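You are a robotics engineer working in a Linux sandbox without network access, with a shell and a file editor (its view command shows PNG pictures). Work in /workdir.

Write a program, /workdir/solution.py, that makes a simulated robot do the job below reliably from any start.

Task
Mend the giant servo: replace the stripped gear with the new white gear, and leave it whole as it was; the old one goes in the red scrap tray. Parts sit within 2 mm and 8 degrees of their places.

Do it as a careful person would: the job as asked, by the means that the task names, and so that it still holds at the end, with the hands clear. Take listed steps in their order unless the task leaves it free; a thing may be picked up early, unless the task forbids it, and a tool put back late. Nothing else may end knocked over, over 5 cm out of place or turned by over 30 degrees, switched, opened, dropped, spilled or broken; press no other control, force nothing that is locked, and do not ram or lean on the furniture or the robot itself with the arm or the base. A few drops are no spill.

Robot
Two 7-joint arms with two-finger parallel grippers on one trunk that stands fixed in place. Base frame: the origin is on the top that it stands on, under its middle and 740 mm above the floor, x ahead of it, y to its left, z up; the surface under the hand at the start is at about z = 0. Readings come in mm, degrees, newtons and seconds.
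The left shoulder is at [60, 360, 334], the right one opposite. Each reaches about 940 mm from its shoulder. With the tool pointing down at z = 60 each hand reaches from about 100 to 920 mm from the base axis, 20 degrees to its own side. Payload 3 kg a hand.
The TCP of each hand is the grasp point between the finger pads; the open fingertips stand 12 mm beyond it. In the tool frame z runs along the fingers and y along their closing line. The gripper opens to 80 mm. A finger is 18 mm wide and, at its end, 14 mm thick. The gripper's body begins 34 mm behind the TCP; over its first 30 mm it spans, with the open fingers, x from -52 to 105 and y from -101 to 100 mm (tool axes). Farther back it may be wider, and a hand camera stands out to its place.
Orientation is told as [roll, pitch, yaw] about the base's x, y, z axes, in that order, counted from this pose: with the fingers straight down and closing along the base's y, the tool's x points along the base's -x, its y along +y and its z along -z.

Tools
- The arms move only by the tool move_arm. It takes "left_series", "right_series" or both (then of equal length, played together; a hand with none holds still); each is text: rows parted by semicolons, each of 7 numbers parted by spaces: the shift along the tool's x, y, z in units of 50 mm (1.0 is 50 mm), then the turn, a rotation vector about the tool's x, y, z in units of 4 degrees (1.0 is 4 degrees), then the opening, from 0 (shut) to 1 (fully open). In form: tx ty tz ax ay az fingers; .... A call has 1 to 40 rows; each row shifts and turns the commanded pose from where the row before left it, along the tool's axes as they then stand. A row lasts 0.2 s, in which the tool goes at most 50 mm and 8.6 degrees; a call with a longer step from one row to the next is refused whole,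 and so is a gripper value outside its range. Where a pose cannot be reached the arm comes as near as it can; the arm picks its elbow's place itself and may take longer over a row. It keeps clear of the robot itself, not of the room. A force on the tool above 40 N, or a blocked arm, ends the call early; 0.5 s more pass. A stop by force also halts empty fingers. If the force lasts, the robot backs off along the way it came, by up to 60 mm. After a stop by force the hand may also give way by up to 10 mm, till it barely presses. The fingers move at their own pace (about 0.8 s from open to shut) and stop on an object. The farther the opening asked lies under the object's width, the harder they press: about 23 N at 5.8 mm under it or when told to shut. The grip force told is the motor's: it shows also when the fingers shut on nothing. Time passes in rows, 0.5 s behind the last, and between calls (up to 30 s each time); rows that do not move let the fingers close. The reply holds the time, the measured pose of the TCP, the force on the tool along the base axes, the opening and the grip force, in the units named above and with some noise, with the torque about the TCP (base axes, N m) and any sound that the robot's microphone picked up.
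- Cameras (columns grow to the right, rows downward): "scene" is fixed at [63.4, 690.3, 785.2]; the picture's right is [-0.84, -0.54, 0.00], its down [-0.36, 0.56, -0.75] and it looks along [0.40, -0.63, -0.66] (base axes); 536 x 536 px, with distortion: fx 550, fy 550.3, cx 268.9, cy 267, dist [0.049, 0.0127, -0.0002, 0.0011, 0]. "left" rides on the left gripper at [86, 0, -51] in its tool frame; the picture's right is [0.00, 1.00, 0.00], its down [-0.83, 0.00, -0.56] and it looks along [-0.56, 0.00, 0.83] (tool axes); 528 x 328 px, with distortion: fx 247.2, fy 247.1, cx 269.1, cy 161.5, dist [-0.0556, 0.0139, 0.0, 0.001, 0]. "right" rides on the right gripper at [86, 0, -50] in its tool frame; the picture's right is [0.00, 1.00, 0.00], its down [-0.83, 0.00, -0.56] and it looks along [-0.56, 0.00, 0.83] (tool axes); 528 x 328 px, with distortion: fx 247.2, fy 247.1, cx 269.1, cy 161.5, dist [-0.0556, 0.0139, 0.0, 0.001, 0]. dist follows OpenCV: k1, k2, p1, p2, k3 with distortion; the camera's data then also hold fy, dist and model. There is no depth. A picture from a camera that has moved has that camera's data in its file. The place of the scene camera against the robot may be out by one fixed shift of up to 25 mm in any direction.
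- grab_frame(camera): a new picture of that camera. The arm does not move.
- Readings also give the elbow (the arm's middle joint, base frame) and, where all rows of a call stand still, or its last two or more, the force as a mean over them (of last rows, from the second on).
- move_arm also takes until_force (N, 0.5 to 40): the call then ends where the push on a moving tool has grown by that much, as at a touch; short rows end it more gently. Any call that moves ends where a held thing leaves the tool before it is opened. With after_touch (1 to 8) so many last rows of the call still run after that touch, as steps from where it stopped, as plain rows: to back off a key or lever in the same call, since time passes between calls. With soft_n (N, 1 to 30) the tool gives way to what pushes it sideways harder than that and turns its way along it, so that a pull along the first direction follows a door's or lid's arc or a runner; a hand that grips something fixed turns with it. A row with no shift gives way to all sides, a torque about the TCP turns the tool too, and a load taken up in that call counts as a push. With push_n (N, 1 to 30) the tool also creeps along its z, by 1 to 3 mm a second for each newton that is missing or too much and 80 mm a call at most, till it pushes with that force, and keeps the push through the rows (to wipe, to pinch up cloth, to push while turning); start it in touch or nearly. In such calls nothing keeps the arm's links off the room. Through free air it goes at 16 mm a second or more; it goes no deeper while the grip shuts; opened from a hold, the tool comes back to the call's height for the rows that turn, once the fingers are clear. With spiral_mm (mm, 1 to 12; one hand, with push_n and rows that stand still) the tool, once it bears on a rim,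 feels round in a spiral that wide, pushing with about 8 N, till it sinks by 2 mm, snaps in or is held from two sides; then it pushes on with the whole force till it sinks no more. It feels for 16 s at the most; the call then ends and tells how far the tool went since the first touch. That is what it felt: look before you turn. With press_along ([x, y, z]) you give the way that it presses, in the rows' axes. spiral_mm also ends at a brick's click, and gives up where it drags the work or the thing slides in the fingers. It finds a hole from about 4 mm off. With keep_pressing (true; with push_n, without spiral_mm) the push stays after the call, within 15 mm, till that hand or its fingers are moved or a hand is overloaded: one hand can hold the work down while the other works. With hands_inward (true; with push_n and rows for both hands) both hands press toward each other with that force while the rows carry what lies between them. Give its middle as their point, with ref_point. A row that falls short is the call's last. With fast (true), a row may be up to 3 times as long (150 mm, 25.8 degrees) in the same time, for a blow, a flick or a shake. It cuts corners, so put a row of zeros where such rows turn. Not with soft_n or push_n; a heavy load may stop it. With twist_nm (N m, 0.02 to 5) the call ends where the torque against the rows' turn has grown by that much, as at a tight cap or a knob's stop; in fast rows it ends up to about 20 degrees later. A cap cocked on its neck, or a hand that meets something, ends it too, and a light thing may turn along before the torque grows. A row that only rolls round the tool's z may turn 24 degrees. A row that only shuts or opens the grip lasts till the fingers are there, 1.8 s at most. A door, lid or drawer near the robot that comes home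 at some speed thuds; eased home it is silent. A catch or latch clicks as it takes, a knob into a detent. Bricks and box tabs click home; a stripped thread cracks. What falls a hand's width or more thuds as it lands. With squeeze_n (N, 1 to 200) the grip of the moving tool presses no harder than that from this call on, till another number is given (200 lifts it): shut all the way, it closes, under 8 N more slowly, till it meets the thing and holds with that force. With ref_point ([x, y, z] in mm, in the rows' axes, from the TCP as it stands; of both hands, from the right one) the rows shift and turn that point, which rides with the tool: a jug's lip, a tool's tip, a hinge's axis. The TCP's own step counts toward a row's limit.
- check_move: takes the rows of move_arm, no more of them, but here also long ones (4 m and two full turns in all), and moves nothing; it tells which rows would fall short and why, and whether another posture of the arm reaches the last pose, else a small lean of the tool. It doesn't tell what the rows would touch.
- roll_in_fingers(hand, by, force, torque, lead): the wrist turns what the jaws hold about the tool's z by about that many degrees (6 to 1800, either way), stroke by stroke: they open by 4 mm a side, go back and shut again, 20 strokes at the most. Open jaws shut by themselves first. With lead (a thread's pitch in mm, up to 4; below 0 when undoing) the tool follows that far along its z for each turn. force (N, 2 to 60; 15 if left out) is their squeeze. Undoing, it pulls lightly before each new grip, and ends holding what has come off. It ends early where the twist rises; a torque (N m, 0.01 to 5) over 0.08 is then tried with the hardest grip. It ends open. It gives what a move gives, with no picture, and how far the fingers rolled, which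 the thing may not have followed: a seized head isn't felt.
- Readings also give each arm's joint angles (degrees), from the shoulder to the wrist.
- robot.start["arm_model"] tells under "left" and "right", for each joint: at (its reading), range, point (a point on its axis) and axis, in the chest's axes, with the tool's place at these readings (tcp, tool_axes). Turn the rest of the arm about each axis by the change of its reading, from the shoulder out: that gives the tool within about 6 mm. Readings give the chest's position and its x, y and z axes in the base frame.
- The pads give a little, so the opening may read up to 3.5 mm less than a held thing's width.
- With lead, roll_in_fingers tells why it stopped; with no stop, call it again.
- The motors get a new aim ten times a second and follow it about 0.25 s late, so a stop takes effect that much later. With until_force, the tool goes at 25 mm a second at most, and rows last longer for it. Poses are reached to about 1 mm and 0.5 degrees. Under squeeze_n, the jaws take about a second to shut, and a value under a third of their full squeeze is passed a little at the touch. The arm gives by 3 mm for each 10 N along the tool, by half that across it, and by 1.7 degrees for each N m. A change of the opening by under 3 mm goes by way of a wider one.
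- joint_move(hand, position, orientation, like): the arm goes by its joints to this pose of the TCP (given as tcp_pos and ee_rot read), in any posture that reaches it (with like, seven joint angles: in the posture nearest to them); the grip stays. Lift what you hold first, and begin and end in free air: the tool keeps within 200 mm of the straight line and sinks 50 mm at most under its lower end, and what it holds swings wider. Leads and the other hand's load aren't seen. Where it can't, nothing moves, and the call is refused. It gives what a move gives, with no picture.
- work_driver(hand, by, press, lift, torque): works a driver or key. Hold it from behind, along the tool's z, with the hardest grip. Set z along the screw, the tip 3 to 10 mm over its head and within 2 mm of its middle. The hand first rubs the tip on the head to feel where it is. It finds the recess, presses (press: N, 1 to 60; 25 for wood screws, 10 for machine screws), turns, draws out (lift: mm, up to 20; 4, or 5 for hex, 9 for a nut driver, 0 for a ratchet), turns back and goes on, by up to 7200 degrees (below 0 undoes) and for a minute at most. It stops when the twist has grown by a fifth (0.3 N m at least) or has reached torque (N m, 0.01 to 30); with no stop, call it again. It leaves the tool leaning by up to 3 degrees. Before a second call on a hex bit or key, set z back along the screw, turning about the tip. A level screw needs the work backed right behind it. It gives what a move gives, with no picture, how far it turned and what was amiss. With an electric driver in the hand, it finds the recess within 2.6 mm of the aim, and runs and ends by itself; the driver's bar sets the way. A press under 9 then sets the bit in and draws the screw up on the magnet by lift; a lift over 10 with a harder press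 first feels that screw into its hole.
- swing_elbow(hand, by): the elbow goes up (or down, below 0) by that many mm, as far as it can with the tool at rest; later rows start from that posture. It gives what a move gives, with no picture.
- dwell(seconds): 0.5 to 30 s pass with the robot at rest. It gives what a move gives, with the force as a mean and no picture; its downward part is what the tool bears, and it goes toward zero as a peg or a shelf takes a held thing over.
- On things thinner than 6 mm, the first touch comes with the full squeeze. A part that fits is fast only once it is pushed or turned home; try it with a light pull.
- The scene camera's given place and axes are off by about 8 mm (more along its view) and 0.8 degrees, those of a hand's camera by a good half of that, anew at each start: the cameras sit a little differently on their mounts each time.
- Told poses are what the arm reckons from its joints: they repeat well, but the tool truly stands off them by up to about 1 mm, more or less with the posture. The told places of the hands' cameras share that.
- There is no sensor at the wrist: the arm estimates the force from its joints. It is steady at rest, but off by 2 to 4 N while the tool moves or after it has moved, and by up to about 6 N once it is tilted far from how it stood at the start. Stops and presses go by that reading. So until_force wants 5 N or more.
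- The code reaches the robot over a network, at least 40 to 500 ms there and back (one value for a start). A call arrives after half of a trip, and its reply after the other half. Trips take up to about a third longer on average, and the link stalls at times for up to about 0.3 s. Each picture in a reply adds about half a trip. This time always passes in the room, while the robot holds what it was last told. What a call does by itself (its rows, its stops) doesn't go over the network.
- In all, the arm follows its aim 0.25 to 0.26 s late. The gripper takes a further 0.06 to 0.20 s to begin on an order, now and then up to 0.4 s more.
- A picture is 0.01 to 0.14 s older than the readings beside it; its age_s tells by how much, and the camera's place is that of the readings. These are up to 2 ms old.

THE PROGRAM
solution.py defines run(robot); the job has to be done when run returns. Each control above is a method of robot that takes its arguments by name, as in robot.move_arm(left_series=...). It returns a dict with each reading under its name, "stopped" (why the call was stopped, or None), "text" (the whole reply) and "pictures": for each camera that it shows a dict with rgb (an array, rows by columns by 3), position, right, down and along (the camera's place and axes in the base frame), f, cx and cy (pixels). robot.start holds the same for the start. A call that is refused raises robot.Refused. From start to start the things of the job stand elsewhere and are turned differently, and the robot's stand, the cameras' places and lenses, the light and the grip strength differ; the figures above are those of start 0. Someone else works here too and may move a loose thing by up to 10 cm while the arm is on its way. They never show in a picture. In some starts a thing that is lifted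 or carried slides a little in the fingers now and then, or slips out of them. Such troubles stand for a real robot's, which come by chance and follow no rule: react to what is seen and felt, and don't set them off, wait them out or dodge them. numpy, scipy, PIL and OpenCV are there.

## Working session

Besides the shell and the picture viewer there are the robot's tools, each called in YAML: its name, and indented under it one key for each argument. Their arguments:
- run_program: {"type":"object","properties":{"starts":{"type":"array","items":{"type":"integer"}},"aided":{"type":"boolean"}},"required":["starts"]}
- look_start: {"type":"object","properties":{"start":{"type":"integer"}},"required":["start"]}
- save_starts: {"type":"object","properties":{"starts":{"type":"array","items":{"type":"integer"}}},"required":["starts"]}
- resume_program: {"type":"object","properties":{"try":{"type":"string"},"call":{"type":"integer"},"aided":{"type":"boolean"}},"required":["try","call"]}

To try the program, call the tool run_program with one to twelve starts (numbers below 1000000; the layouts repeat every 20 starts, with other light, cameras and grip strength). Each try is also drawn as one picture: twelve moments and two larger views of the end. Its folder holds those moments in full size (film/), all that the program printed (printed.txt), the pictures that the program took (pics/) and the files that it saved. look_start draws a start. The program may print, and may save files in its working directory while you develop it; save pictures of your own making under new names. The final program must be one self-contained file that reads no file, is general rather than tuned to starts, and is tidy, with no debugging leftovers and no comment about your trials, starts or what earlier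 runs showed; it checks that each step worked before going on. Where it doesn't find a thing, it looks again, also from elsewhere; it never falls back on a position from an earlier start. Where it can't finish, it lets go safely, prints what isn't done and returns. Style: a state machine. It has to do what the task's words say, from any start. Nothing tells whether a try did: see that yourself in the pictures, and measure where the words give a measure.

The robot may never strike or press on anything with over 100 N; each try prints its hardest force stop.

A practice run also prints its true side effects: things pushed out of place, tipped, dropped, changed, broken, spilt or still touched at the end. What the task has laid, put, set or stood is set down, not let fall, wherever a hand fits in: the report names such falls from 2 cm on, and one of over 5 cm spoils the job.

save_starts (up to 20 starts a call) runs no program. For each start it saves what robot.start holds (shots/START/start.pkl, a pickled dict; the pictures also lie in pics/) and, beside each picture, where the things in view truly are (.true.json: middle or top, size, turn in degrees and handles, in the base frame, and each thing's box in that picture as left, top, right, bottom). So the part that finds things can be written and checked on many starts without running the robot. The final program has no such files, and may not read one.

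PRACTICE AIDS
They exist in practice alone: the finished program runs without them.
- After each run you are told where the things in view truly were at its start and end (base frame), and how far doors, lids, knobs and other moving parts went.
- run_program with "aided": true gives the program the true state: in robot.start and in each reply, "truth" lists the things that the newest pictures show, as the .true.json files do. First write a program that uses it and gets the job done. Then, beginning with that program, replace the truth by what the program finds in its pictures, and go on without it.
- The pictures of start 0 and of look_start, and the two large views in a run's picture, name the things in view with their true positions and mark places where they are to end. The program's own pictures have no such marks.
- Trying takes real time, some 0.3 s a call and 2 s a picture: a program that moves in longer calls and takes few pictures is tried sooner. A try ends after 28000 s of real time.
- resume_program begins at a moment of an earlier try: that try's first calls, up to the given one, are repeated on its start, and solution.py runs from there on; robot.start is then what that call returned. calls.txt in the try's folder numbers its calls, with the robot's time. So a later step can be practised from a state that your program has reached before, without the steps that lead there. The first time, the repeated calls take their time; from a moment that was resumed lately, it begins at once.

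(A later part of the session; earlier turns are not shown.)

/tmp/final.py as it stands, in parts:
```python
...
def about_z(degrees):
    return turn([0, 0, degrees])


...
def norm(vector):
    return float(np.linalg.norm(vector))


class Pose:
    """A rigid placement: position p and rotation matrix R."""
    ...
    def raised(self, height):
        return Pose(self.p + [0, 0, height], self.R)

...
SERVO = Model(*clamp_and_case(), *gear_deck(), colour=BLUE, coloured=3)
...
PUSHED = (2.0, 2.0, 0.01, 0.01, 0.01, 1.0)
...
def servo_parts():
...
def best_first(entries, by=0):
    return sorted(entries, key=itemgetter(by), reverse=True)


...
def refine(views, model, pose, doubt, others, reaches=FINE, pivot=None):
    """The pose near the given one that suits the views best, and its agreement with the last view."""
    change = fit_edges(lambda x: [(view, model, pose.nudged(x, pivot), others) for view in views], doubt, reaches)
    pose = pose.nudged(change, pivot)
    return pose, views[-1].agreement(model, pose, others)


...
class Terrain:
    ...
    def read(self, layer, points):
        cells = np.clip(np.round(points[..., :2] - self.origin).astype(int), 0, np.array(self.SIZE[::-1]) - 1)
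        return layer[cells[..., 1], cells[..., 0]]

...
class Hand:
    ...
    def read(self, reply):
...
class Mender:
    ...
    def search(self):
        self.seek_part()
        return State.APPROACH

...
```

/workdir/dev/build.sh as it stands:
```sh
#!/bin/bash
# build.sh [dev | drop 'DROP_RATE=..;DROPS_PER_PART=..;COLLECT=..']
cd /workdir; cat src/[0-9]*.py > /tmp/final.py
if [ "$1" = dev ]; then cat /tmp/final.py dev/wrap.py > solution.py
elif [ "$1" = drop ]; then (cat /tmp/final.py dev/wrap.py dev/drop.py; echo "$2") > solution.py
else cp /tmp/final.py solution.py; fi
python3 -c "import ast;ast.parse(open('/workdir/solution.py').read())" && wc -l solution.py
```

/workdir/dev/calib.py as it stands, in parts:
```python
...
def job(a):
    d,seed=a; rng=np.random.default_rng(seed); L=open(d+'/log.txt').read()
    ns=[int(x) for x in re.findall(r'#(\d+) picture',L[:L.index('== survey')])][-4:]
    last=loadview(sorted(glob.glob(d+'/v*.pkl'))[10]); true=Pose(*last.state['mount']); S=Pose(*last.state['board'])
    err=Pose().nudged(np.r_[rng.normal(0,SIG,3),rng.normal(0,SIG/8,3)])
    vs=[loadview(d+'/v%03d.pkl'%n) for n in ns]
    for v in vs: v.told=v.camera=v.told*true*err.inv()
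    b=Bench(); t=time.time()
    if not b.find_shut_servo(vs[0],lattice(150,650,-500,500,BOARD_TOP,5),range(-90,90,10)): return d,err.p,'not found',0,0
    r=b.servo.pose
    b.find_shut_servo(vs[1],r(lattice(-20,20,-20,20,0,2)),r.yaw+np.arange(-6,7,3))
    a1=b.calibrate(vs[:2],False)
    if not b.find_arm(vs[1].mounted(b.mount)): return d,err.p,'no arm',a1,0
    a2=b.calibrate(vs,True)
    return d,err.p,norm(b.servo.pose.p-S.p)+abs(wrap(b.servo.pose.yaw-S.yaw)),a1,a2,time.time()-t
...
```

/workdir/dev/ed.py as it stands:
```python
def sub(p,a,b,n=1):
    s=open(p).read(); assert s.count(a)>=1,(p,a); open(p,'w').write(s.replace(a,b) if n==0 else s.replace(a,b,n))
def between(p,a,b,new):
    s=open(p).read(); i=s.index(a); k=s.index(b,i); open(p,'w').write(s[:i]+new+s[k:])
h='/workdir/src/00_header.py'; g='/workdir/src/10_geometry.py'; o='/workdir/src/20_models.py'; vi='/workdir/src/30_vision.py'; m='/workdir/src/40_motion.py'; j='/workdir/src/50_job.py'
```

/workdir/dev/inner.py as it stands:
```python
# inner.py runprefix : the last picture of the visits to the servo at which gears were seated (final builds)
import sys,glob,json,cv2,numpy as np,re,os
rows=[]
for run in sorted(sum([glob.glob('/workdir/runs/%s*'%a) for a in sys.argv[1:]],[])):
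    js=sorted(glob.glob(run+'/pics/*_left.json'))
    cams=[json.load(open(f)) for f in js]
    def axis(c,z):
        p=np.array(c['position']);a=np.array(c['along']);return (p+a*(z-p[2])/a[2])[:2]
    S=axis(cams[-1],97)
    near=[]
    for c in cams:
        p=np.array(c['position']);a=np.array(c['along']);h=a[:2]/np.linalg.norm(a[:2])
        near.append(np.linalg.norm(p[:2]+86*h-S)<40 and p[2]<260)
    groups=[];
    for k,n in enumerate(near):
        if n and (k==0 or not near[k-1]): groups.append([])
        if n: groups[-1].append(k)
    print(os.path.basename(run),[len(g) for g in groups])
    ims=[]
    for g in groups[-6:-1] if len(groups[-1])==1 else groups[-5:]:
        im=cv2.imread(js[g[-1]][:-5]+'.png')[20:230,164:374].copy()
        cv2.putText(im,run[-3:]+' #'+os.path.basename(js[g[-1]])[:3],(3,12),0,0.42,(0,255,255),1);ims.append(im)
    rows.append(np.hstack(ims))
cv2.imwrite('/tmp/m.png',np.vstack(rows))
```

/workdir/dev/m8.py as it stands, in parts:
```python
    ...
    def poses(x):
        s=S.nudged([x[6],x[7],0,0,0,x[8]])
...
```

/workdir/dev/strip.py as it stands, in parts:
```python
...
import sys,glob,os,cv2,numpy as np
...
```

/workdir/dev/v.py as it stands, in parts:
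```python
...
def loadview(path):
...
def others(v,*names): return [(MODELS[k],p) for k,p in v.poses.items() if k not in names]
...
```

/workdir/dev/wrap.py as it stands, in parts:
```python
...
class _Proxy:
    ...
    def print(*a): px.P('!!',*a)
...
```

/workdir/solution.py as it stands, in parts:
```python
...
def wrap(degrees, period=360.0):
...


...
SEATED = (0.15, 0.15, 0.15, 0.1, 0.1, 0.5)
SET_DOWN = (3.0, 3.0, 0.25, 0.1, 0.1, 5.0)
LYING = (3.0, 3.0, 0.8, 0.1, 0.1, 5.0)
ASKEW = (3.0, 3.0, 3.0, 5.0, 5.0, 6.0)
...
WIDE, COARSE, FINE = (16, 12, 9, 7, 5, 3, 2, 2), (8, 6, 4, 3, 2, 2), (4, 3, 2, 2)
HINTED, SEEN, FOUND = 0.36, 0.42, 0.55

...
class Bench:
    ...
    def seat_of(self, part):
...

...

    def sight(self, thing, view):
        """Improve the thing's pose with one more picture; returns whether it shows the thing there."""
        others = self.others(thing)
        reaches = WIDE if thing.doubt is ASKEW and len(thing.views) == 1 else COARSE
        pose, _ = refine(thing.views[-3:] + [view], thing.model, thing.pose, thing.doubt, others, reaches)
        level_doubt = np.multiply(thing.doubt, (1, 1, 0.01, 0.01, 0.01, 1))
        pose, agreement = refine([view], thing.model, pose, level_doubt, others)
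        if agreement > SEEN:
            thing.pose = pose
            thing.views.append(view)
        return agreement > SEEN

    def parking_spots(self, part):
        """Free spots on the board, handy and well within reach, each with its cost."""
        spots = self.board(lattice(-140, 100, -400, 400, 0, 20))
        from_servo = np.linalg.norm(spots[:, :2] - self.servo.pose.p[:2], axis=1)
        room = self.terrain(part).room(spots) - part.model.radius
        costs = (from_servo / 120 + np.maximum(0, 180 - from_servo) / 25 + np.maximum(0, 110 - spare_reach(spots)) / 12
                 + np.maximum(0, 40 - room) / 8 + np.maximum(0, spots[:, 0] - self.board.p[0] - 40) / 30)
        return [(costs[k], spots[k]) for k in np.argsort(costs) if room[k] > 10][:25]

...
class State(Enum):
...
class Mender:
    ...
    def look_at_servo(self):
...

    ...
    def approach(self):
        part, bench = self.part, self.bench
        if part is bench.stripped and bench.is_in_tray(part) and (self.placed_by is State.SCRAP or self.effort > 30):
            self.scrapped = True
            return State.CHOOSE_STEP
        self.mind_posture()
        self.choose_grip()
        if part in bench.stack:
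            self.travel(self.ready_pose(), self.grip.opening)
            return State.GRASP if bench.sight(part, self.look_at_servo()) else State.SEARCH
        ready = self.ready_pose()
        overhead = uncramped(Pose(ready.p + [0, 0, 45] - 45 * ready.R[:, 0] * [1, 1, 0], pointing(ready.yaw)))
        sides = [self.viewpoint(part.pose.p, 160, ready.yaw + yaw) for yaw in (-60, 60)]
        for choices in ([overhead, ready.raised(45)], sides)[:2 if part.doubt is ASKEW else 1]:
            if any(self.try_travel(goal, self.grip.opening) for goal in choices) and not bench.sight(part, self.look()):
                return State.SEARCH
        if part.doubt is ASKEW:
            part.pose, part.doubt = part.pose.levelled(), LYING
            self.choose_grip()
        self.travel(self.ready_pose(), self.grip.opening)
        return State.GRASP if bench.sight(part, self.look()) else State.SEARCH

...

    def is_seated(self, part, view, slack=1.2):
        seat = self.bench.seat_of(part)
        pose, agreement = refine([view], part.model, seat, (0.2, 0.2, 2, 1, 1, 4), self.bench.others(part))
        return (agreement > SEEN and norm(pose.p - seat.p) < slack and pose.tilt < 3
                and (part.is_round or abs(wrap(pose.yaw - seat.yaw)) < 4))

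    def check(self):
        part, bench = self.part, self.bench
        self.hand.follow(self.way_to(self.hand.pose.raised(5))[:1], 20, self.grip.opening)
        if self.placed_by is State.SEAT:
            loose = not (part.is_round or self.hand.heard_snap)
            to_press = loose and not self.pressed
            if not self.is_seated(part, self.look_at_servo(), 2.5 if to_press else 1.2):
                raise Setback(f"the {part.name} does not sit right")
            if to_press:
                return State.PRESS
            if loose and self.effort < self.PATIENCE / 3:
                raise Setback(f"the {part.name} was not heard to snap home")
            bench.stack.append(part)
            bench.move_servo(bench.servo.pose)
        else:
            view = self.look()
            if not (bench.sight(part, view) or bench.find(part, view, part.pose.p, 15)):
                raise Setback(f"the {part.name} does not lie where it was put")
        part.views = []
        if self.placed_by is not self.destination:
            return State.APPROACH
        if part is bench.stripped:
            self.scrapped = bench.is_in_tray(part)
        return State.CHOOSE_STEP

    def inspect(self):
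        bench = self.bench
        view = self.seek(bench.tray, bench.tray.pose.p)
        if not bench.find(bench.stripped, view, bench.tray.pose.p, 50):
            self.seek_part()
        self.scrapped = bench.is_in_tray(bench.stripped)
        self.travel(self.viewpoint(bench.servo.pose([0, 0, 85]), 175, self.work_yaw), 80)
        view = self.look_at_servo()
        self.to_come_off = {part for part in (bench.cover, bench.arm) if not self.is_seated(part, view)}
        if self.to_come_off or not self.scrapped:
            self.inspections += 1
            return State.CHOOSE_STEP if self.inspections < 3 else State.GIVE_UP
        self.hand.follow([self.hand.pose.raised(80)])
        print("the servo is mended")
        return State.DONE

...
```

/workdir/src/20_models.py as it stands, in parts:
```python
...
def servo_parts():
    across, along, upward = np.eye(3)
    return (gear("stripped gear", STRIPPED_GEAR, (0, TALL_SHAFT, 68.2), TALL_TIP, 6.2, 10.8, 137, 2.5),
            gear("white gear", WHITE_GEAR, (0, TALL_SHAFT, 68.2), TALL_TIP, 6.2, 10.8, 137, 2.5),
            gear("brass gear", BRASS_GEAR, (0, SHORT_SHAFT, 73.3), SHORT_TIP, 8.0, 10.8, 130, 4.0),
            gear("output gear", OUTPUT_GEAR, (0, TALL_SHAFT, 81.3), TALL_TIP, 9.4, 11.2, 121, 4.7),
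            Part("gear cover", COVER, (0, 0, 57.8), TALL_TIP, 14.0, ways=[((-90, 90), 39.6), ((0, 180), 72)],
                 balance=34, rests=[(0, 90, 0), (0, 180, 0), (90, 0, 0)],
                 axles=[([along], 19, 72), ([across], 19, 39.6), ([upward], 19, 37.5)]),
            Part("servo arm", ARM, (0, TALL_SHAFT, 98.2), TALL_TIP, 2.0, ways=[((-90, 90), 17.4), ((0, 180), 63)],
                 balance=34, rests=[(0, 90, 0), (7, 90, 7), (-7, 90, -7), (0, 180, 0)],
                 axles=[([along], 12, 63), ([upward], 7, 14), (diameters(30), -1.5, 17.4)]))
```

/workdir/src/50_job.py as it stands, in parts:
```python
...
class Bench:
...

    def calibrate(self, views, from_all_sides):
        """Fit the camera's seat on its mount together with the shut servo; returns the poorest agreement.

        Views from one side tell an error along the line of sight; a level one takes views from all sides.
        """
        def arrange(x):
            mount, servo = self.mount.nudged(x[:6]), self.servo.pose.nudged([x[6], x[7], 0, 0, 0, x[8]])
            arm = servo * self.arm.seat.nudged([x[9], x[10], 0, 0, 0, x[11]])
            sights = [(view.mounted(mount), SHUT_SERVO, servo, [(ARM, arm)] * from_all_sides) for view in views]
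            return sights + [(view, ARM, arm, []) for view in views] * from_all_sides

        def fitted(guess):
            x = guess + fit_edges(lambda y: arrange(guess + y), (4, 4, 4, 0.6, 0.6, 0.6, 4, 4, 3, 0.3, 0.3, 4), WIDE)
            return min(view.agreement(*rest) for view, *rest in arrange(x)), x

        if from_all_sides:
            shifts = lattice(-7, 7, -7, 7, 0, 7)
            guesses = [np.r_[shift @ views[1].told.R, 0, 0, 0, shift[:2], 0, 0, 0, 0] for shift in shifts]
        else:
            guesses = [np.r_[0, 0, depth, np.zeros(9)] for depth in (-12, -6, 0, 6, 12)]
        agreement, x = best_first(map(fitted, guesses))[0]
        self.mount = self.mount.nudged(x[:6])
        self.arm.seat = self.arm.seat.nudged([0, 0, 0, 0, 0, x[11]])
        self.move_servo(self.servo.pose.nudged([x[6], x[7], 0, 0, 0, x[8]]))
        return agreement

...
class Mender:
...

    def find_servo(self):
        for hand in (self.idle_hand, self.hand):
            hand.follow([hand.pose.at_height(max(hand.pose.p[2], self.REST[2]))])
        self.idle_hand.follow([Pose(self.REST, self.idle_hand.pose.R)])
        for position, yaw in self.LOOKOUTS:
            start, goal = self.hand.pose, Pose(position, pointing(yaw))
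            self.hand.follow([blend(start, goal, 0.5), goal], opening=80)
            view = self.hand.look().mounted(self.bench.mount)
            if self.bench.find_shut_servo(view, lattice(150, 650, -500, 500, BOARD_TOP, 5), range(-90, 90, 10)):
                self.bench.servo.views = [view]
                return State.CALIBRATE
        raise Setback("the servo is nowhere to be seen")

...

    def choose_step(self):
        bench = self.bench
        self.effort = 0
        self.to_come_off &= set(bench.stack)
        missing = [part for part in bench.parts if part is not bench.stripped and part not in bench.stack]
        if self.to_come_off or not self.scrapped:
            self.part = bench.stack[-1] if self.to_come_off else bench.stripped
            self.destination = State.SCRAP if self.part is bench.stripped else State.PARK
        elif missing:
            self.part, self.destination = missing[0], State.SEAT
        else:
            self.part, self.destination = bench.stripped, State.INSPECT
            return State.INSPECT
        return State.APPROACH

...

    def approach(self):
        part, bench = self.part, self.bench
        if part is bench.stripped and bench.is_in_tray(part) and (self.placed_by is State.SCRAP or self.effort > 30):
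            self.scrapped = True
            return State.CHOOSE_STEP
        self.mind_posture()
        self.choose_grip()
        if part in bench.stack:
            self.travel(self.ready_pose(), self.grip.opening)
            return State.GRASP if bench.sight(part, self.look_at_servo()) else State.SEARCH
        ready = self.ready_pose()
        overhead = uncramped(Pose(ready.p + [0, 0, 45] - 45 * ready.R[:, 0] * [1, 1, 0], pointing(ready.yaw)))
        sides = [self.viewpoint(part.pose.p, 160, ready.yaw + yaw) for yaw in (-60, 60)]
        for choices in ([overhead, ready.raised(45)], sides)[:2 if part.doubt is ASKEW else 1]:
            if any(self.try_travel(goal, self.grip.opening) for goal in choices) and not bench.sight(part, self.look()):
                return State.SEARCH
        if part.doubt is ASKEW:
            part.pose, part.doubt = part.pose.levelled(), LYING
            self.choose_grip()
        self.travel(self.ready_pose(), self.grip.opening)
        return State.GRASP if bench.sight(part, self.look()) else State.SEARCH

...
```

View /tmp/m.png

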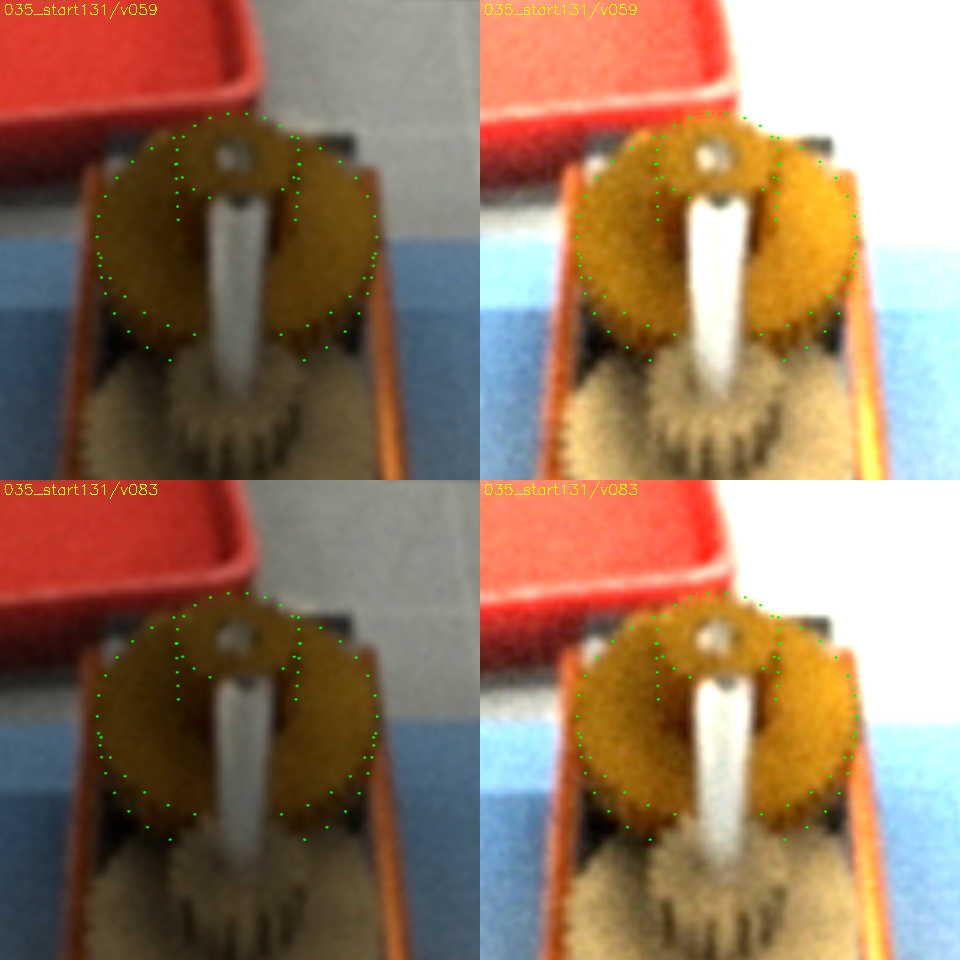

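```bash
cd /workdir && cat > dev/margins.py <<'E'
# margins.py runprefix... : lowest match scores of the routine looks, by state and model
import sys,glob,re,collections,numpy as np
D=collections.defaultdict(dict)
short={'servo arm':'arm','gear cover':'cover','output gear':'outpu','brass gear':'brass','stripped gear':'strip','white gear':'white'}
for run in sorted(sum([glob.glob('/workdir/runs/%s*'%a) for a in sys.argv[1:]],[])):
    try: L=open(run+'/log.txt').read().split('\n')
    except: continue
    st=None;seen=collections.Counter();trouble=False
    for l in L:
        m=re.match(r'== (\w+) (.*?) ?t\d+',l)
        if m:
            st,part=m.groups()
            if st=='choose_step': trouble=False
            if st in('search','recover'): trouble=True
            if st=='approach' and not trouble: seen[part]+=1
        if l.strip().startswith('ag:') and not trouble:
            ags=[(a.split()[0],float(a.split()[1])) for a in l.split('ag:')[1].split(',')]
            phase='off' if seen[part]==1 and part!='white gear' else 'on'
            for name in set(n for n,_ in ags):
                vals=[x for n,x in ags if n==name]
                if name==short.get(part): key=(st+'/'+phase,name); v=max(vals) if st in('lift','park','scrap') else vals[-1] if st!='seat' else max(vals)
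                elif name=='servo': key=('track','servo'); v=vals[0]
                elif st in('calibrate','find_servo','survey','inspect'): key=(st,name); v=max(vals)
                else: continue
                r=run.split('/')[-1].replace('_start','_'); D[key][r]=min(D[key].get(r,9),v)
for k in sorted(D):
    s=sorted(D[k].items(),key=lambda e:e[1])
    print('%-13s %-6s n%2d med %.2f |'%(*k,len(s),np.median([v for _,v in s])),' '.join('%s:%.2f'%e for e in s[:4]))
E
python3 dev/margins.py 023 024 027 028 029 030 032 035
```

```text
approach/off  arm    n33 med 0.80 | 035_131:0.70 030_58:0.72 023_35:0.74 023_27:0.76
approach/off  brass  n22 med 0.53 | 035_131:0.40 023_35:0.46 030_58:0.46 023_27:0.48
approach/off  cover  n27 med 0.80 | 035_131:0.70 030_58:0.71 023_35:0.72 023_21:0.73
approach/off  outpu  n24 med 0.61 | 023_27:0.51 035_131:0.52 030_58:0.53 023_21:0.56
approach/off  strip  n22 med 0.71 | 023_35:0.64 030_58:0.65 035_131:0.65 023_27:0.67
approach/on   arm    n18 med 0.86 | 030_58:0.80 035_131:0.80 023_35:0.81 023_21:0.82
approach/on   brass  n19 med 0.78 | 023_27:0.00 035_131:0.72 032_56:0.75 023_21:0.76
approach/on   cover  n18 med 0.74 | 023_27:0.68 023_21:0.69 023_35:0.71 030_46:0.71
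approach/on   outpu  n19 med 0.68 | 035_131:0.59 023_27:0.60 023_21:0.62 023_34:0.63
approach/on   white  n21 med 0.74 | 024_41:0.36 023_27:0.69 023_35:0.69 023_21:0.70
calibrate     arm    n33 med 0.89 | 023_33:0.59 035_131:0.78 023_27:0.80 023_35:0.81
calibrate     shut_  n33 med 0.77 | 023_27:0.72 023_35:0.72 023_33:0.73 035_131:0.73
check/off     arm    n22 med 0.86 | 023_27:0.78 023_35:0.80 023_21:0.81 030_58:0.81
check/off     brass  n16 med 0.80 | 032_56:0.73 030_56:0.74 023_21:0.75 023_33:0.77
check/off     cover  n13 med 0.77 | 023_21:0.68 023_32:0.70 035_131:0.71 030_46:0.72
check/off     outpu  n13 med 0.68 | 023_21:0.59 023_35:0.61 035_131:0.61 023_27:0.64
check/off     strip  n15 med 0.81 | 023_32:0.69 035_131:0.74 023_21:0.77 023_35:0.79
check/on      arm    n18 med 0.81 | 035_131:0.70 030_58:0.73 023_27:0.76 023_35:0.76
check/on      brass  n15 med 0.52 | 035_131:0.44 023_34:0.45 023_35:0.46 023_21:0.47
check/on      cover  n18 med 0.81 | 035_131:0.73 023_21:0.75 030_58:0.76 030_46:0.77
check/on      outpu  n18 med 0.66 | 023_27:0.55 023_35:0.55 035_131:0.58 023_21:0.59
check/on      white  n16 med 0.68 | 023_27:0.62 035_131:0.63 023_21:0.64 023_35:0.64
find_servo    shut_  n33 med 0.74 | 023_36:0.69 024_41:0.70 023_21:0.71 030_58:0.71
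inspect       arm    n18 med 0.91 | 023_27:0.80 023_35:0.81 035_131:0.81 030_58:0.84
inspect       cover  n18 med 0.92 | 023_21:0.86 035_131:0.88 023_32:0.89 029_51:0.89
inspect       tray   n18 med 0.80 | 030_46:0.77 032_55:0.77 023_35:0.78 032_59:0.78
inspect/off   strip  n18 med 0.81 | 032_55:0.01 035_131:0.77 023_21:0.78 023_35:0.78
lift/off      arm    n33 med 0.82 | 023_35:0.73 035_131:0.73 023_27:0.74 030_58:0.75
lift/off      brass  n20 med 0.81 | 023_33:0.79 023_21:0.81 023_27:0.81 023_35:0.81
lift/off      cover  n24 med 0.79 | 023_35:0.72 035_131:0.72 023_21:0.73 024_42:0.75
lift/off      outpu  n21 med 0.78 | 030_56:0.72 023_35:0.73 032_60:0.73 023_21:0.74
lift/off      strip  n21 med 0.75 | 030_58:0.65 023_27:0.68 029_54:0.69 032_56:0.71
lift/on       arm    n18 med 0.81 | 035_131:0.76 023_27:0.78 030_58:0.78 023_35:0.79
lift/on       brass  n17 med 0.75 | 023_35:0.70 030_58:0.70 032_55:0.72 023_32:0.74
lift/on       cover  n18 med 0.81 | 023_27:0.75 035_131:0.75 023_35:0.76 023_33:0.78
lift/on       outpu  n19 med 0.74 | 023_35:0.67 023_27:0.68 035_131:0.69 030_58:0.70
lift/on       white  n20 med 0.72 | 030_46:0.64 029_54:0.65 032_55:0.68 035_131:0.68
park/off      arm    n22 med 0.82 | 030_58:0.76 023_27:0.77 023_35:0.77 035_131:0.78
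park/off      brass  n16 med 0.76 | 023_35:0.70 029_54:0.73 030_56:0.74 030_58:0.74
park/off      cover  n13 med 0.81 | 035_131:0.75 023_27:0.77 023_35:0.77 023_21:0.79
park/off      outpu  n13 med 0.75 | 023_21:0.70 023_35:0.72 035_131:0.74 023_27:0.75
scrap/off     strip  n15 med 0.72 | 023_35:0.63 023_27:0.65 030_46:0.65 023_21:0.66
seat/on       arm    n18 med 0.82 | 023_35:0.72 035_131:0.72 023_27:0.75 023_21:0.77
seat/on       brass  n15 med 0.81 | 023_33:0.77 029_53:0.78 023_35:0.79 035_131:0.79
seat/on       cover  n18 med 0.79 | 035_131:0.71 023_21:0.74 032_56:0.74 032_55:0.75
seat/on       outpu  n18 med 0.77 | 023_21:0.70 032_60:0.72 023_35:0.74 023_38:0.74
seat/on       white  n16 med 0.77 | 023_27:0.69 032_56:0.70 023_36:0.73 032_59:0.73
survey        tray   n32 med 0.85 | 027_44:0.72 024_50:0.73 028_44:0.74 030_44:0.74
survey        white  n32 med 0.81 | 023_38:0.75 024_41:0.76 023_27:0.78 023_35:0.78
track         servo  n33 med 0.66 | 023_27:0.58 035_131:0.58 023_35:0.60 023_21:0.63
```

```bash
cd /workdir && cat > /tmp/t.py <<'E'
exec(open('/workdir/dev/v.py').read())
import re,collections
res=collections.defaultdict(list)
P={p.name:p for p in servo_parts()}
for run in sorted(glob.glob('/workdir/runs/02[3-9]*')+glob.glob('/workdir/runs/03[025]*')):
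    if not os.path.exists(run+'/log.txt'): continue
    L=open(run+'/log.txt').read().split('\n'); st=None; done=set()
    for l in L:
        m=re.match(r'== (\w+) (.*?) ?t\d+',l)
        if m: st,part=m.groups()
        m=re.match(r'\s+#(\d+) picture',l)
        if m and st=='approach' and part not in done and part in('brass gear','stripped gear','output gear'):
            done.add(part); v=loadview(run+'/v%03d.pkl'%int(m.group(1)))
            if part not in v.state['stack']: continue
            S=v.poses['servo']; S,_=refine([v],SERVO,S,PUSHED,others(v,'servo'))
            for k in v.state['stack']: v.poses[k]=S*P[k].seat
            v.poses['servo']=S
            def test(name,dz=0):
                seat=(S*P[name].seat).raised(dz); o=others(v,name)
                p,a=refine([v],P[name].model,seat,(0.2,0.2,2,1,1,4),o)
                return a, norm(p.p-seat.p)<1.2 and p.tilt<3
            res[part+' there'].append(test(part))
            for dz in (-2.5,-5,-8,-12): res[part+' %g too high'%-dz].append(test(part,dz))
            if part=='brass gear': res['output gear absent'].append(test('output gear'))
            if part=='stripped gear': res['brass gear absent'].append(test('brass gear'))
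for k,r in res.items():
    a=np.array([x for x,_ in r]); ok=np.array([y for _,y in r])
    print('%-30s n%d min %.2f med %.2f max %.2f | passes at .42: %d  at .33: %d at .3: %d'%(k,len(a),a.min(),np.median(a),a.max(),(ok&(a>.42)).sum(),(ok&(a>.33)).sum(),(ok&(a>.3)).sum()))
E
python3 /tmp/t.py; python3 dev/strip.py 4 0.6 034_start131 153 174 034_start131 218 232
```

```text
output gear there              n24 min 0.52 med 0.64 max 0.76 | passes at .42: 24  at .33: 24 at .3: 24
output gear 2.5 too high       n24 min 0.32 med 0.61 max 0.75 | passes at .42: 1  at .33: 2 at .3: 3
output gear 5 too high         n24 min 0.34 med 0.40 max 0.46 | passes at .42: 1  at .33: 7 at .3: 7
output gear 8 too high         n24 min 0.34 med 0.40 max 0.47 | passes at .42: 8  at .33: 23 at .3: 23
output gear 12 too high        n24 min 0.32 med 0.37 max 0.41 | passes at .42: 0  at .33: 21 at .3: 24
brass gear there               n22 min 0.41 med 0.54 max 0.69 | passes at .42: 21  at .33: 22 at .3: 22
brass gear 2.5 too high        n22 min 0.37 med 0.52 max 0.67 | passes at .42: 0  at .33: 0 at .3: 0
brass gear 5 too high          n22 min 0.31 med 0.40 max 0.47 | passes at .42: 9  at .33: 19 at .3: 22
brass gear 8 too high          n22 min 0.32 med 0.39 max 0.49 | passes at .42: 5  at .33: 21 at .3: 22
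brass gear 12 too high         n22 min 0.00 med 0.00 max 0.40 | passes at .42: 0  at .33: 5 at .3: 5
output gear absent             n22 min 0.01 med 0.02 max 0.04 | passes at .42: 0  at .33: 0 at .3: 0
stripped gear there            n22 min 0.65 med 0.72 max 0.76 | passes at .42: 22  at .33: 22 at .3: 22
stripped gear 2.5 too high     n22 min 0.64 med 0.72 max 0.76 | passes at .42: 0  at .33: 0 at .3: 0
stripped gear 5 too high       n22 min 0.34 med 0.47 max 0.55 | passes at .42: 15  at .33: 22 at .3: 22
stripped gear 8 too high       n22 min 0.36 med 0.49 max 0.57 | passes at .42: 17  at .33: 20 at .3: 20
stripped gear 12 too high      n22 min 0.00 med 0.00 max 0.44 | passes at .42: 0  at .33: 0 at .3: 0
brass gear absent              n22 min 0.00 med 0.00 max 0.06 | passes at .42: 0  at .33: 0 at .3: 0
```

View /tmp/m.png

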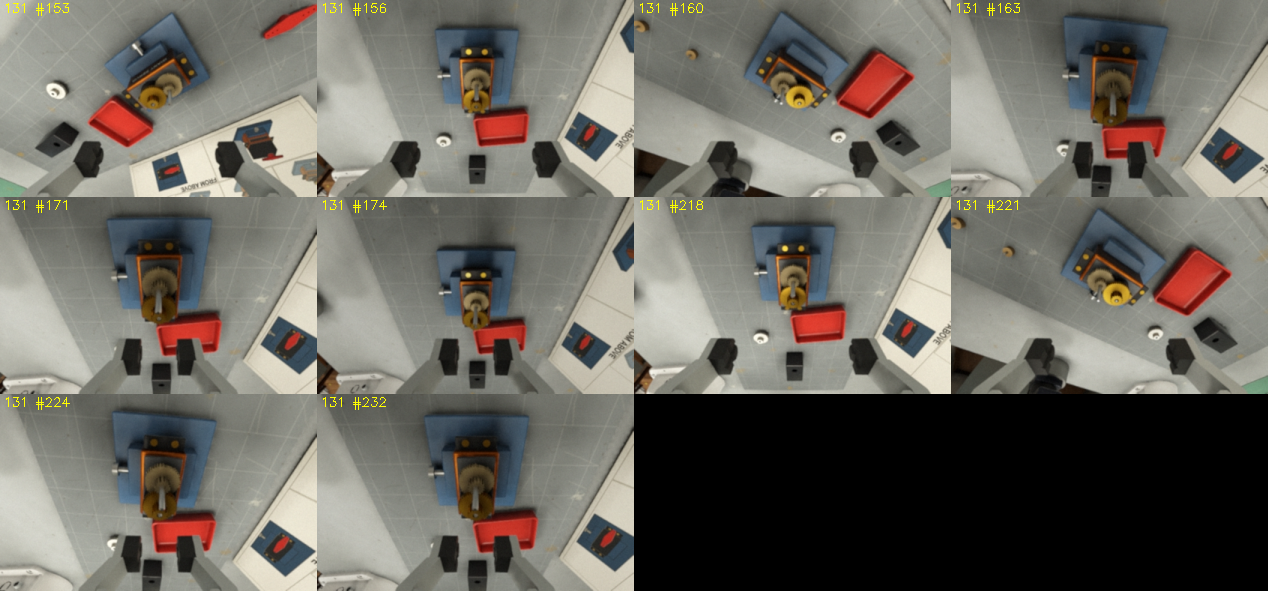

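```bash
cd /workdir && cat > /tmp/t.py <<'E'
exec(open('/workdir/dev/v.py').read())
import re,collections
res=collections.defaultdict(list)
P={p.name:p for p in servo_parts()}
for run in sorted(glob.glob('/workdir/runs/02[3-9]*')+glob.glob('/workdir/runs/03[025]*')):
    if not os.path.exists(run+'/log.txt'): continue
    L=open(run+'/log.txt').read().split('\n'); st=prev=None; done=set()
    for l in L:
        m=re.match(r'== (\w+) (.*?) ?t\d+',l)
        if m: prev=st; st,part=m.groups()
        m=re.match(r'\s+#(\d+) picture',l)
        if not m: continue
        off=st=='approach' and part not in done and part!='white gear'
        on=st=='check' and prev in('seat','press')
        if off or on:
            done.add(part); v=loadview(run+'/v%03d.pkl'%int(m.group(1)))
            if off and part not in v.state['stack']: continue
            S=v.poses['servo']; S,_=refine([v],SERVO,S,PUSHED,others(v,'servo'))
            yaw=v.poses[part].yaw
            for k in v.state['stack']: v.poses[k]=S*P[k].seat
            v.poses['servo']=S
            seat=Pose((S*P[part].seat).p,about_z(yaw) if part=='servo arm' else S.R); o=others(v,part)
            def test(dz):
                fits=[refine([v],P[part].model,seat.raised(dz+h),(0.2,0.2,2,1,1,4),o) for h in (0,4,8,12)]
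                p,a=best_first(fits,1)[0]
                at=[b for q,b in fits if norm(q.p-seat.raised(dz).p)<1.2 and q.tilt<3]
                el=[b for q,b in fits if norm(q.p-seat.raised(dz).p)>2.5]
                return max(at,default=0),max(el,default=0),run[-12:]+'#'+m.group(1)
            res[part+(' on' if on else ' off')].append(test(0))
            for dz in (-2.5,-5,-8,-12): res[part+' wrong %g'%-dz].append(test(dz))
for k,r in sorted(res.items()):
    d=sorted(r,key=lambda e:(e[0]-e[1])*(-1 if 'wrong' in k else 1))
    print('%-24s n%d pass %d |'%(k,len(r),sum(a>max(b,0.33) for a,b,_ in r)),' '.join('%.2f/%.2f %s'%e for e in d[:3]))
E
python3 /tmp/t.py
```

```text
brass gear off           n22 pass 22 | 0.41/0.35 035_start131#59 0.46/0.38 /030_start58#172 0.52/0.44 /032_start59#937
brass gear on            n19 pass 19 | 0.44/0.39 035_start131#201 0.45/0.39 /023_start34#131 0.49/0.42 /029_start54#183
brass gear wrong 12      n41 pass 0 | 0.38/0.52 /030_start46#111 0.37/0.52 /030_start56#179 0.37/0.56 /023_start32#132
brass gear wrong 2.5     n41 pass 0 | 0.45/0.56 /023_start36#131 0.37/0.50 /029_start54#183 0.00/0.41 035_start131#59
brass gear wrong 5       n41 pass 0 | 0.42/0.48 /023_start21#128 0.47/0.53 /030_start46#210 0.41/0.47 /029_start54#183
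brass gear wrong 8       n41 pass 0 | 0.39/0.44 035_start131#201 0.39/0.45 /023_start34#131 0.34/0.41 035_start131#59
gear cover off           n27 pass 27 | 0.84/0.54 /023_start36#30 0.79/0.43 /024_start44#59 0.81/0.43 /030_start44#157
gear cover on            n21 pass 20 | 0.00/0.30 /023_start34#171 0.80/0.33 /023_start35#169 0.76/0.29 /023_start21#167
gear cover wrong 12      n48 pass 0 | 0.28/0.73 035_start131#240 0.30/0.77 035_start131#30 0.25/0.78 /024_start44#59
gear cover wrong 2.5     n48 pass 0 | 0.00/0.43 /030_start58#307 0.00/0.44 035_start131#240 0.00/0.45 /030_start46#247
gear cover wrong 5       n48 pass 0 | 0.41/0.89 /023_start34#175 0.00/0.75 035_start131#240 0.00/0.77 /023_start21#167
gear cover wrong 8       n48 pass 0 | 0.36/0.74 035_start131#240 0.39/0.79 /024_start44#59 0.41/0.82 /029_start51#41
output gear off          n24 pass 24 | 0.54/0.40 035_start131#45 0.57/0.42 /030_start56#44 0.57/0.40 /023_start35#44
output gear on           n18 pass 18 | 0.61/0.47 /032_start60#232 0.55/0.39 /023_start27#164 0.55/0.38 /023_start35#150
output gear wrong 12     n42 pass 0 | 0.40/0.55 /023_start27#164 0.38/0.55 /023_start35#150 0.38/0.56 /023_start21#44
output gear wrong 2.5    n42 pass 0 | 0.43/0.67 /032_start60#69 0.32/0.56 /030_start58#131 0.39/0.66 /023_start34#149
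output gear wrong 5      n42 pass 0 | 0.36/0.56 /030_start58#131 0.39/0.59 /023_start21#148 0.35/0.56 /023_start27#164
output gear wrong 8      n42 pass 0 | 0.42/0.55 /023_start27#164 0.40/0.54 035_start131#45 0.38/0.56 /023_start21#44
servo arm off            n33 pass 33 | 0.76/0.42 /023_start21#16 0.82/0.46 /030_start55#16 0.76/0.40 /030_start56#16
servo arm on             n18 pass 18 | 0.73/0.44 /023_start35#191 0.78/0.48 /023_start21#186 0.80/0.50 /032_start60#269
servo arm wrong 12       n51 pass 0 | 0.37/0.73 /030_start58#16 0.36/0.73 /030_start58#325 0.40/0.79 /032_start56#263
servo arm wrong 2.5      n51 pass 0 | 0.49/0.73 /023_start27#16 0.50/0.76 /029_start46#16 0.49/0.76 /028_start46#16
servo arm wrong 5        n51 pass 0 | 0.51/0.73 /023_start27#16 0.53/0.75 /023_start27#204 0.48/0.71 035_start131#16
servo arm wrong 8        n51 pass 0 | 0.47/0.71 035_start131#16 0.47/0.70 035_start131#260 0.47/0.71 /023_start35#16
stripped gear off        n22 pass 22 | 0.67/0.45 /030_start58#186 0.65/0.43 /023_start35#72 0.68/0.45 /032_start55#201
stripped gear wrong 12   n22 pass 0 | 0.00/0.65 /023_start35#72 0.00/0.66 035_start131#145 0.00/0.67 /030_start58#186
stripped gear wrong 2.5  n22 pass 0 | 0.00/0.33 035_start131#145 0.00/0.40 /030_start56#193 0.00/0.41 /032_start56#100
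stripped gear wrong 5    n22 pass 0 | 0.55/0.74 /023_start36#74 0.44/0.66 035_start131#145 0.48/0.71 /023_start38#75
stripped gear wrong 8    n22 pass 0 | 0.57/0.73 /032_start60#97 0.48/0.66 035_start131#145 0.54/0.73 /030_start44#318
white gear on            n20 pass 20 | 0.62/0.42 /023_start27#113 0.67/0.47 /030_start46#164 0.68/0.48 /023_start33#110
white gear wrong 12      n20 pass 0 | 0.00/0.62 /023_start27#113 0.00/0.63 035_start131#181 0.00/0.63 /032_start60#193
white gear wrong 2.5     n20 pass 0 | 0.00/0.36 /032_start56#163 0.00/0.37 /023_start34#113 0.00/0.38 /029_start53#159
white gear wrong 5       n20 pass 0 | 0.50/0.64 /023_start35#113 0.57/0.72 /032_start59#1011 0.47/0.63 035_start131#181
white gear wrong 8       n20 pass 0 | 0.52/0.63 /032_start60#193 0.52/0.65 /024_start41#224 0.45/0.62 /023_start27#113
```

```bash
cd /workdir && python3 - <<'E'
exec(open('dev/ed.py').read())
sub(vi,'HINTED, SEEN, FOUND = 0.36, 0.42, 0.55','SHADED, HINTED, SEEN, FOUND = 0.3, 0.36, 0.42, 0.55')
between(j,'    def sight(self, thing, view):','    def parking_spots',
'''    def enough(self, thing):
        """The agreement that confirms a thing; a gear on its shaft lies in the hand's shadow and shows faintly."""
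        on_shaft = thing.is_round and norm(thing.pose.p[:2] - self.seat_of(thing).p[:2]) < 3
        return SHADED if on_shaft else SEEN

    def sight(self, thing, view):
        """Improve the thing's pose with one more picture; returns whether it shows the thing there."""
        others = self.others(thing)
        reaches = WIDE if thing.doubt is ASKEW and len(thing.views) == 1 else COARSE
        pose, _ = refine(thing.views[-3:] + [view], thing.model, thing.pose, thing.doubt, others, reaches)
        level_doubt = np.multiply(thing.doubt, (1, 1, 0.01, 0.01, 0.01, 1))
        pose, agreement = refine([view], thing.model, pose, level_doubt, others)
        if agreement < self.enough(thing):
            return False
        thing.pose = pose
        thing.views.append(view)
        return True

    def is_seated(self, part, view, slack=1.2):
        """Whether the picture shows the part in its seat, and more clearly so than anywhere higher up."""
        seat, others = self.seat_of(part), self.others(part)
        (pose, agreement), *higher = [refine([view], part.model, seat.raised(height), ON_SHAFT, others)
                                      for height in (0, 4, 8, 12)]
        rivals = [rival for other, rival in higher if norm(other.p - pose.p) > 2]
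        return (agreement > max([self.enough(part), *rivals]) and norm(pose.p - seat.p) < slack and pose.tilt < 3
                and (part.is_round or abs(wrap(pose.yaw - seat.yaw)) < 4))

''')
sub(o,'SET_DOWN = ','ON_SHAFT = (0.2, 0.2, 2.0, 1.0, 1.0, 4.0)\nSET_DOWN = ')
between(j,'    def is_seated(self, part, view, slack=1.2):\n        seat = self.bench.seat_of','    def check(self):','')
sub(j,'if not self.is_seated(part, self.look_at_servo()','if not bench.is_seated(part, self.look_at_servo()')
sub(j,'if not self.is_seated(part, view)}','if not bench.is_seated(part, view)}')
sub(j,'''            return State.GRASP if bench.sight(part, self.look_at_servo()) else State.SEARCH
''','''            if bench.sight(part, self.look_at_servo()):
                return State.GRASP
            bench.stack.remove(part)
            return State.SEARCH
''')
E
dev/build.sh dev; grep -n "is_seated" solution.py; grep -n -B14 -A8 "#171 picture" runs/023_start34/log.txt | cut -c1-200
```

```text
1663 solution.py
995:    def is_seated(self, part, view, slack=1.2):
1531:            if not bench.is_seated(part, self.look_at_servo(), 2.5 if to_press else 1.2):
1558:        self.to_come_off = {part for part in (bench.cover, bench.arm) if not bench.is_seated(part, view)}
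281-   #162 picture
282-      ag: cover 0.81, cover 0.81, cover 0.81, cover 0.79
283-   -> gear cover at [398.  370.2  41.5] yaw 0.0 tilt 0.4 | true [397.0, 371.0] z41.0 yaw 0.0 tilt 0 hold [ 0.16  0.41 26.24] servo [357.38 189.96] 0.29
284-== seat gear cover t250 cpu9
285-   #164 t253.7 l 11r   [356.3, 189.5, 174.6] [0.1, 0.4, -89.3] F [-0.3, -1.2, -0.8] op 39.7 gf 22.0  
286-   #165 picture
287-      ag: cover 0.88, cover 0.88, cover 0.88, cover 0.56, servo 0.74
288-   #166 t255.8 l 4r   [355.8, 188.8, 149.8] [0.1, 0.4, -89.3] F [-1.1, -0.7, 1.4] op 39.7 gf 21.8  
289-   #167 t257.1 l 2r   [356.8, 189.3, 148.7] [0.1, 0.4, -89.3] F [-1.5, -0.6, 0.3] op 39.7 gf 22.3  
290-   #168 t263.8 l 32r U [356.2, 189.7, 97.4] [-0.3, 0.5, -89.8] F [-1.6, -1.5, 0.9] op 39.7 gf 21.7 STOP stopped in row 30 (left hand): the force on the tool changed 
291-   #169 t265.4 l 4r   [356.4, 189.5, 95.9] [-0.3, 0.5, -89.8] F [-0.8, -1.8, 0.5] op 57.7 gf 0.1  
292-   -> gear cover at [356.6 190.2  71.5] yaw -0.1 tilt 0.2 | true [356.0, 191.0] z71.0 yaw 0.0 tilt 0 hold  servo [357.06 189.89] 0.23
293-== check gear cover t265 cpu9
294-   #170 t267.0 l 4r   [356.6, 189.9, 135.6] [-0.3, 0.5, -89.8] F [-0.7, -1.8, -1.0] op 57.7 gf 0.1  
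295:   #171 picture
296-      ag: servo 0.71, cover 0.88
297-   -> gear cover at [356.6 190.2  71.5] yaw -0.1 tilt 0.2 | true [356.0, 191.0] z71.0 yaw 0.0 tilt 0 hold  servo [356.65 190.77] 0.4
298-== press gear cover t267 cpu9
299-   #172 t269.2 l 2r   [356.5, 187.2, 138.9] [-0.1, -0.3, -89.4] F [-0.3, -1.7, -0.2] op 0.0 gf 17.3  
300-   #173 t272.4 l 14r U [357.2, 187.1, 120.2] [0.1, 0.1, -89.4] F [-0.1, -2.1, 0.7] op 0.0 gf 17.3 STOP stopped in row 12 (left hand): the force on the tool changed ['heard: snap']
301-   -> gear cover at [356.6 190.2  71.5] yaw -0.1 tilt 0.2 | true [356.0, 191.0] z70.0 yaw 0.0 tilt 0 hold  servo [356.65 190.77] 0.4
302-== check gear cover t272 cpu9
303-   #174 t274.4 l 3r   [356.7, 187.1, 146.9] [0.3, 0.0, -89.4] F [-0.8, -0.9, -0.7] op 58.3 gf 0.0  
```

save_starts:
  starts: [200,201,202,203,204,205,206,207,208,209,210,211,212,213,214,215,216,217,218,219]

```text
shots/200: start.pkl, pics/000_scene.true.json, pics/000_right.true.json, pics/000_left.true.json
shots/201: start.pkl, pics/000_scene.true.json, pics/000_right.true.json, pics/000_left.true.json
shots/202: start.pkl, pics/000_scene.true.json, pics/000_right.true.json, pics/000_left.true.json
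shots/203: start.pkl, pics/000_scene.true.json, pics/000_right.true.json, pics/000_left.true.json
shots/204: start.pkl, pics/000_scene.true.json, pics/000_right.true.json, pics/000_left.true.json
shots/205: start.pkl, pics/000_scene.true.json, pics/000_right.true.json, pics/000_left.true.json
shots/206: start.pkl, pics/000_scene.true.json, pics/000_right.true.json, pics/000_left.true.json
shots/207: start.pkl, pics/000_scene.true.json, pics/000_right.true.json, pics/000_left.true.json
shots/208: start.pkl, pics/000_scene.true.json, pics/000_right.true.json, pics/000_left.true.json
shots/209: start.pkl, pics/000_scene.true.json, pics/000_right.true.json, pics/000_left.true.json
shots/210: start.pkl, pics/000_scene.true.json, pics/000_right.true.json, pics/000_left.true.json
shots/211: start.pkl, pics/000_scene.true.json, pics/000_right.true.json, pics/000_left.true.json
shots/212: start.pkl, pics/000_scene.true.json, pics/000_right.true.json, pics/000_left.true.json
shots/213: start.pkl, pics/000_scene.true.json, pics/000_right.true.json, pics/000_left.true.json
shots/214: start.pkl, pics/000_scene.true.json, pics/000_right.true.json, pics/000_left.true.json
shots/215: start.pkl, pics/000_scene.true.json, pics/000_right.true.json, pics/000_left.true.json
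shots/216: start.pkl, pics/000_scene.true.json, pics/000_right.true.json, pics/000_left.true.json
shots/217: start.pkl, pics/000_scene.true.json, pics/000_right.true.json, pics/000_left.true.json
shots/218: start.pkl, pics/000_scene.true.json, pics/000_right.true.json, pics/000_left.true.json
shots/219: start.pkl, pics/000_scene.true.json, pics/000_right.true.json, pics/000_left.true.json
```

```bash
cd /workdir && cat > dev/cams.py <<'E'
import glob,cv2,numpy as np,os,re
R={}
for f in glob.glob('/workdir/shots/*/pics/000_left.png')+glob.glob('/workdir/runs/*/pics/000_left.png'):
    s=int(re.search(r'(\d+)/pics',f).group(1))
    if s in R: continue
    im=cv2.imread(f).astype(np.float32); g=im.mean(2)
    def grad(sig):
        b=cv2.GaussianBlur(g,(0,0),sig); return np.hypot(cv2.Sobel(b,cv2.CV_32F,1,0,ksize=1),cv2.Sobel(b,cv2.CV_32F,0,1,ksize=1))
    a,b=grad(0.5),grad(2.0)
    pk=(a>=cv2.dilate(a,np.ones((3,3))))&(b>np.percentile(b,97))
    r=np.median(a[pk]/b[pk])
    noise=np.median(np.abs(g-cv2.GaussianBlur(g,(0,0),1.5)))*1.5
    med=np.median(im.reshape(-1,3),0)
    R[s]=(r,med.mean(),noise,med[2]/med[0],med[1]*2/(med[0]+med[2]))
for k,name in enumerate(('sharp','bright','noise','r/b','green')):
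    o=sorted(R,key=lambda s:R[s][k])
    print(name,'n',len(o),'low',[(s,round(float(R[s][k]),2)) for s in o[:9]],'high',[(s,round(float(R[s][k]),2)) for s in o[-5:]])
print(131,np.round(R[131],2))
E
python3 dev/cams.py
```

```text
sharp n 88 low [(18, 1.94), (123, 1.97), (15, 1.99), (124, 2.0), (27, 2.03), (217, 2.04), (131, 2.04), (35, 2.05), (134, 2.06)] high [(0, 3.09), (218, 3.2), (101, 3.21), (132, 3.26), (202, 3.27)]
bright n 88 low [(202, 101.0), (124, 104.0), (130, 112.67), (1, 114.67), (58, 115.33), (41, 120.67), (217, 121.0), (7, 121.0), (13, 121.33)] high [(128, 159.33), (9, 160.67), (127, 162.0), (44, 165.67), (210, 172.33)]
noise n 88 low [(216, 0.91), (124, 0.95), (50, 0.96), (32, 0.97), (100, 0.98), (14, 1.0), (130, 1.02), (12, 1.04), (25, 1.04)] high [(57, 2.55), (102, 2.55), (18, 2.57), (19, 2.58), (204, 2.61)]
r/b n 88 low [(4, 0.9), (0, 0.91), (201, 0.91), (210, 0.92), (18, 0.92), (44, 0.92), (37, 0.93), (205, 0.93), (124, 0.94)] high [(28, 1.16), (16, 1.17), (209, 1.23), (206, 1.24), (57, 1.3)]
green n 88 low [(206, 0.98), (16, 0.98), (44, 0.98), (0, 0.99), (100, 0.99), (38, 0.99), (105, 1.0), (11, 1.0), (210, 1.0)] high [(213, 1.04), (37, 1.04), (13, 1.05), (19, 1.05), (7, 1.05)]
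131 [  2.04 136.67   1.92   1.13   1.04]
```

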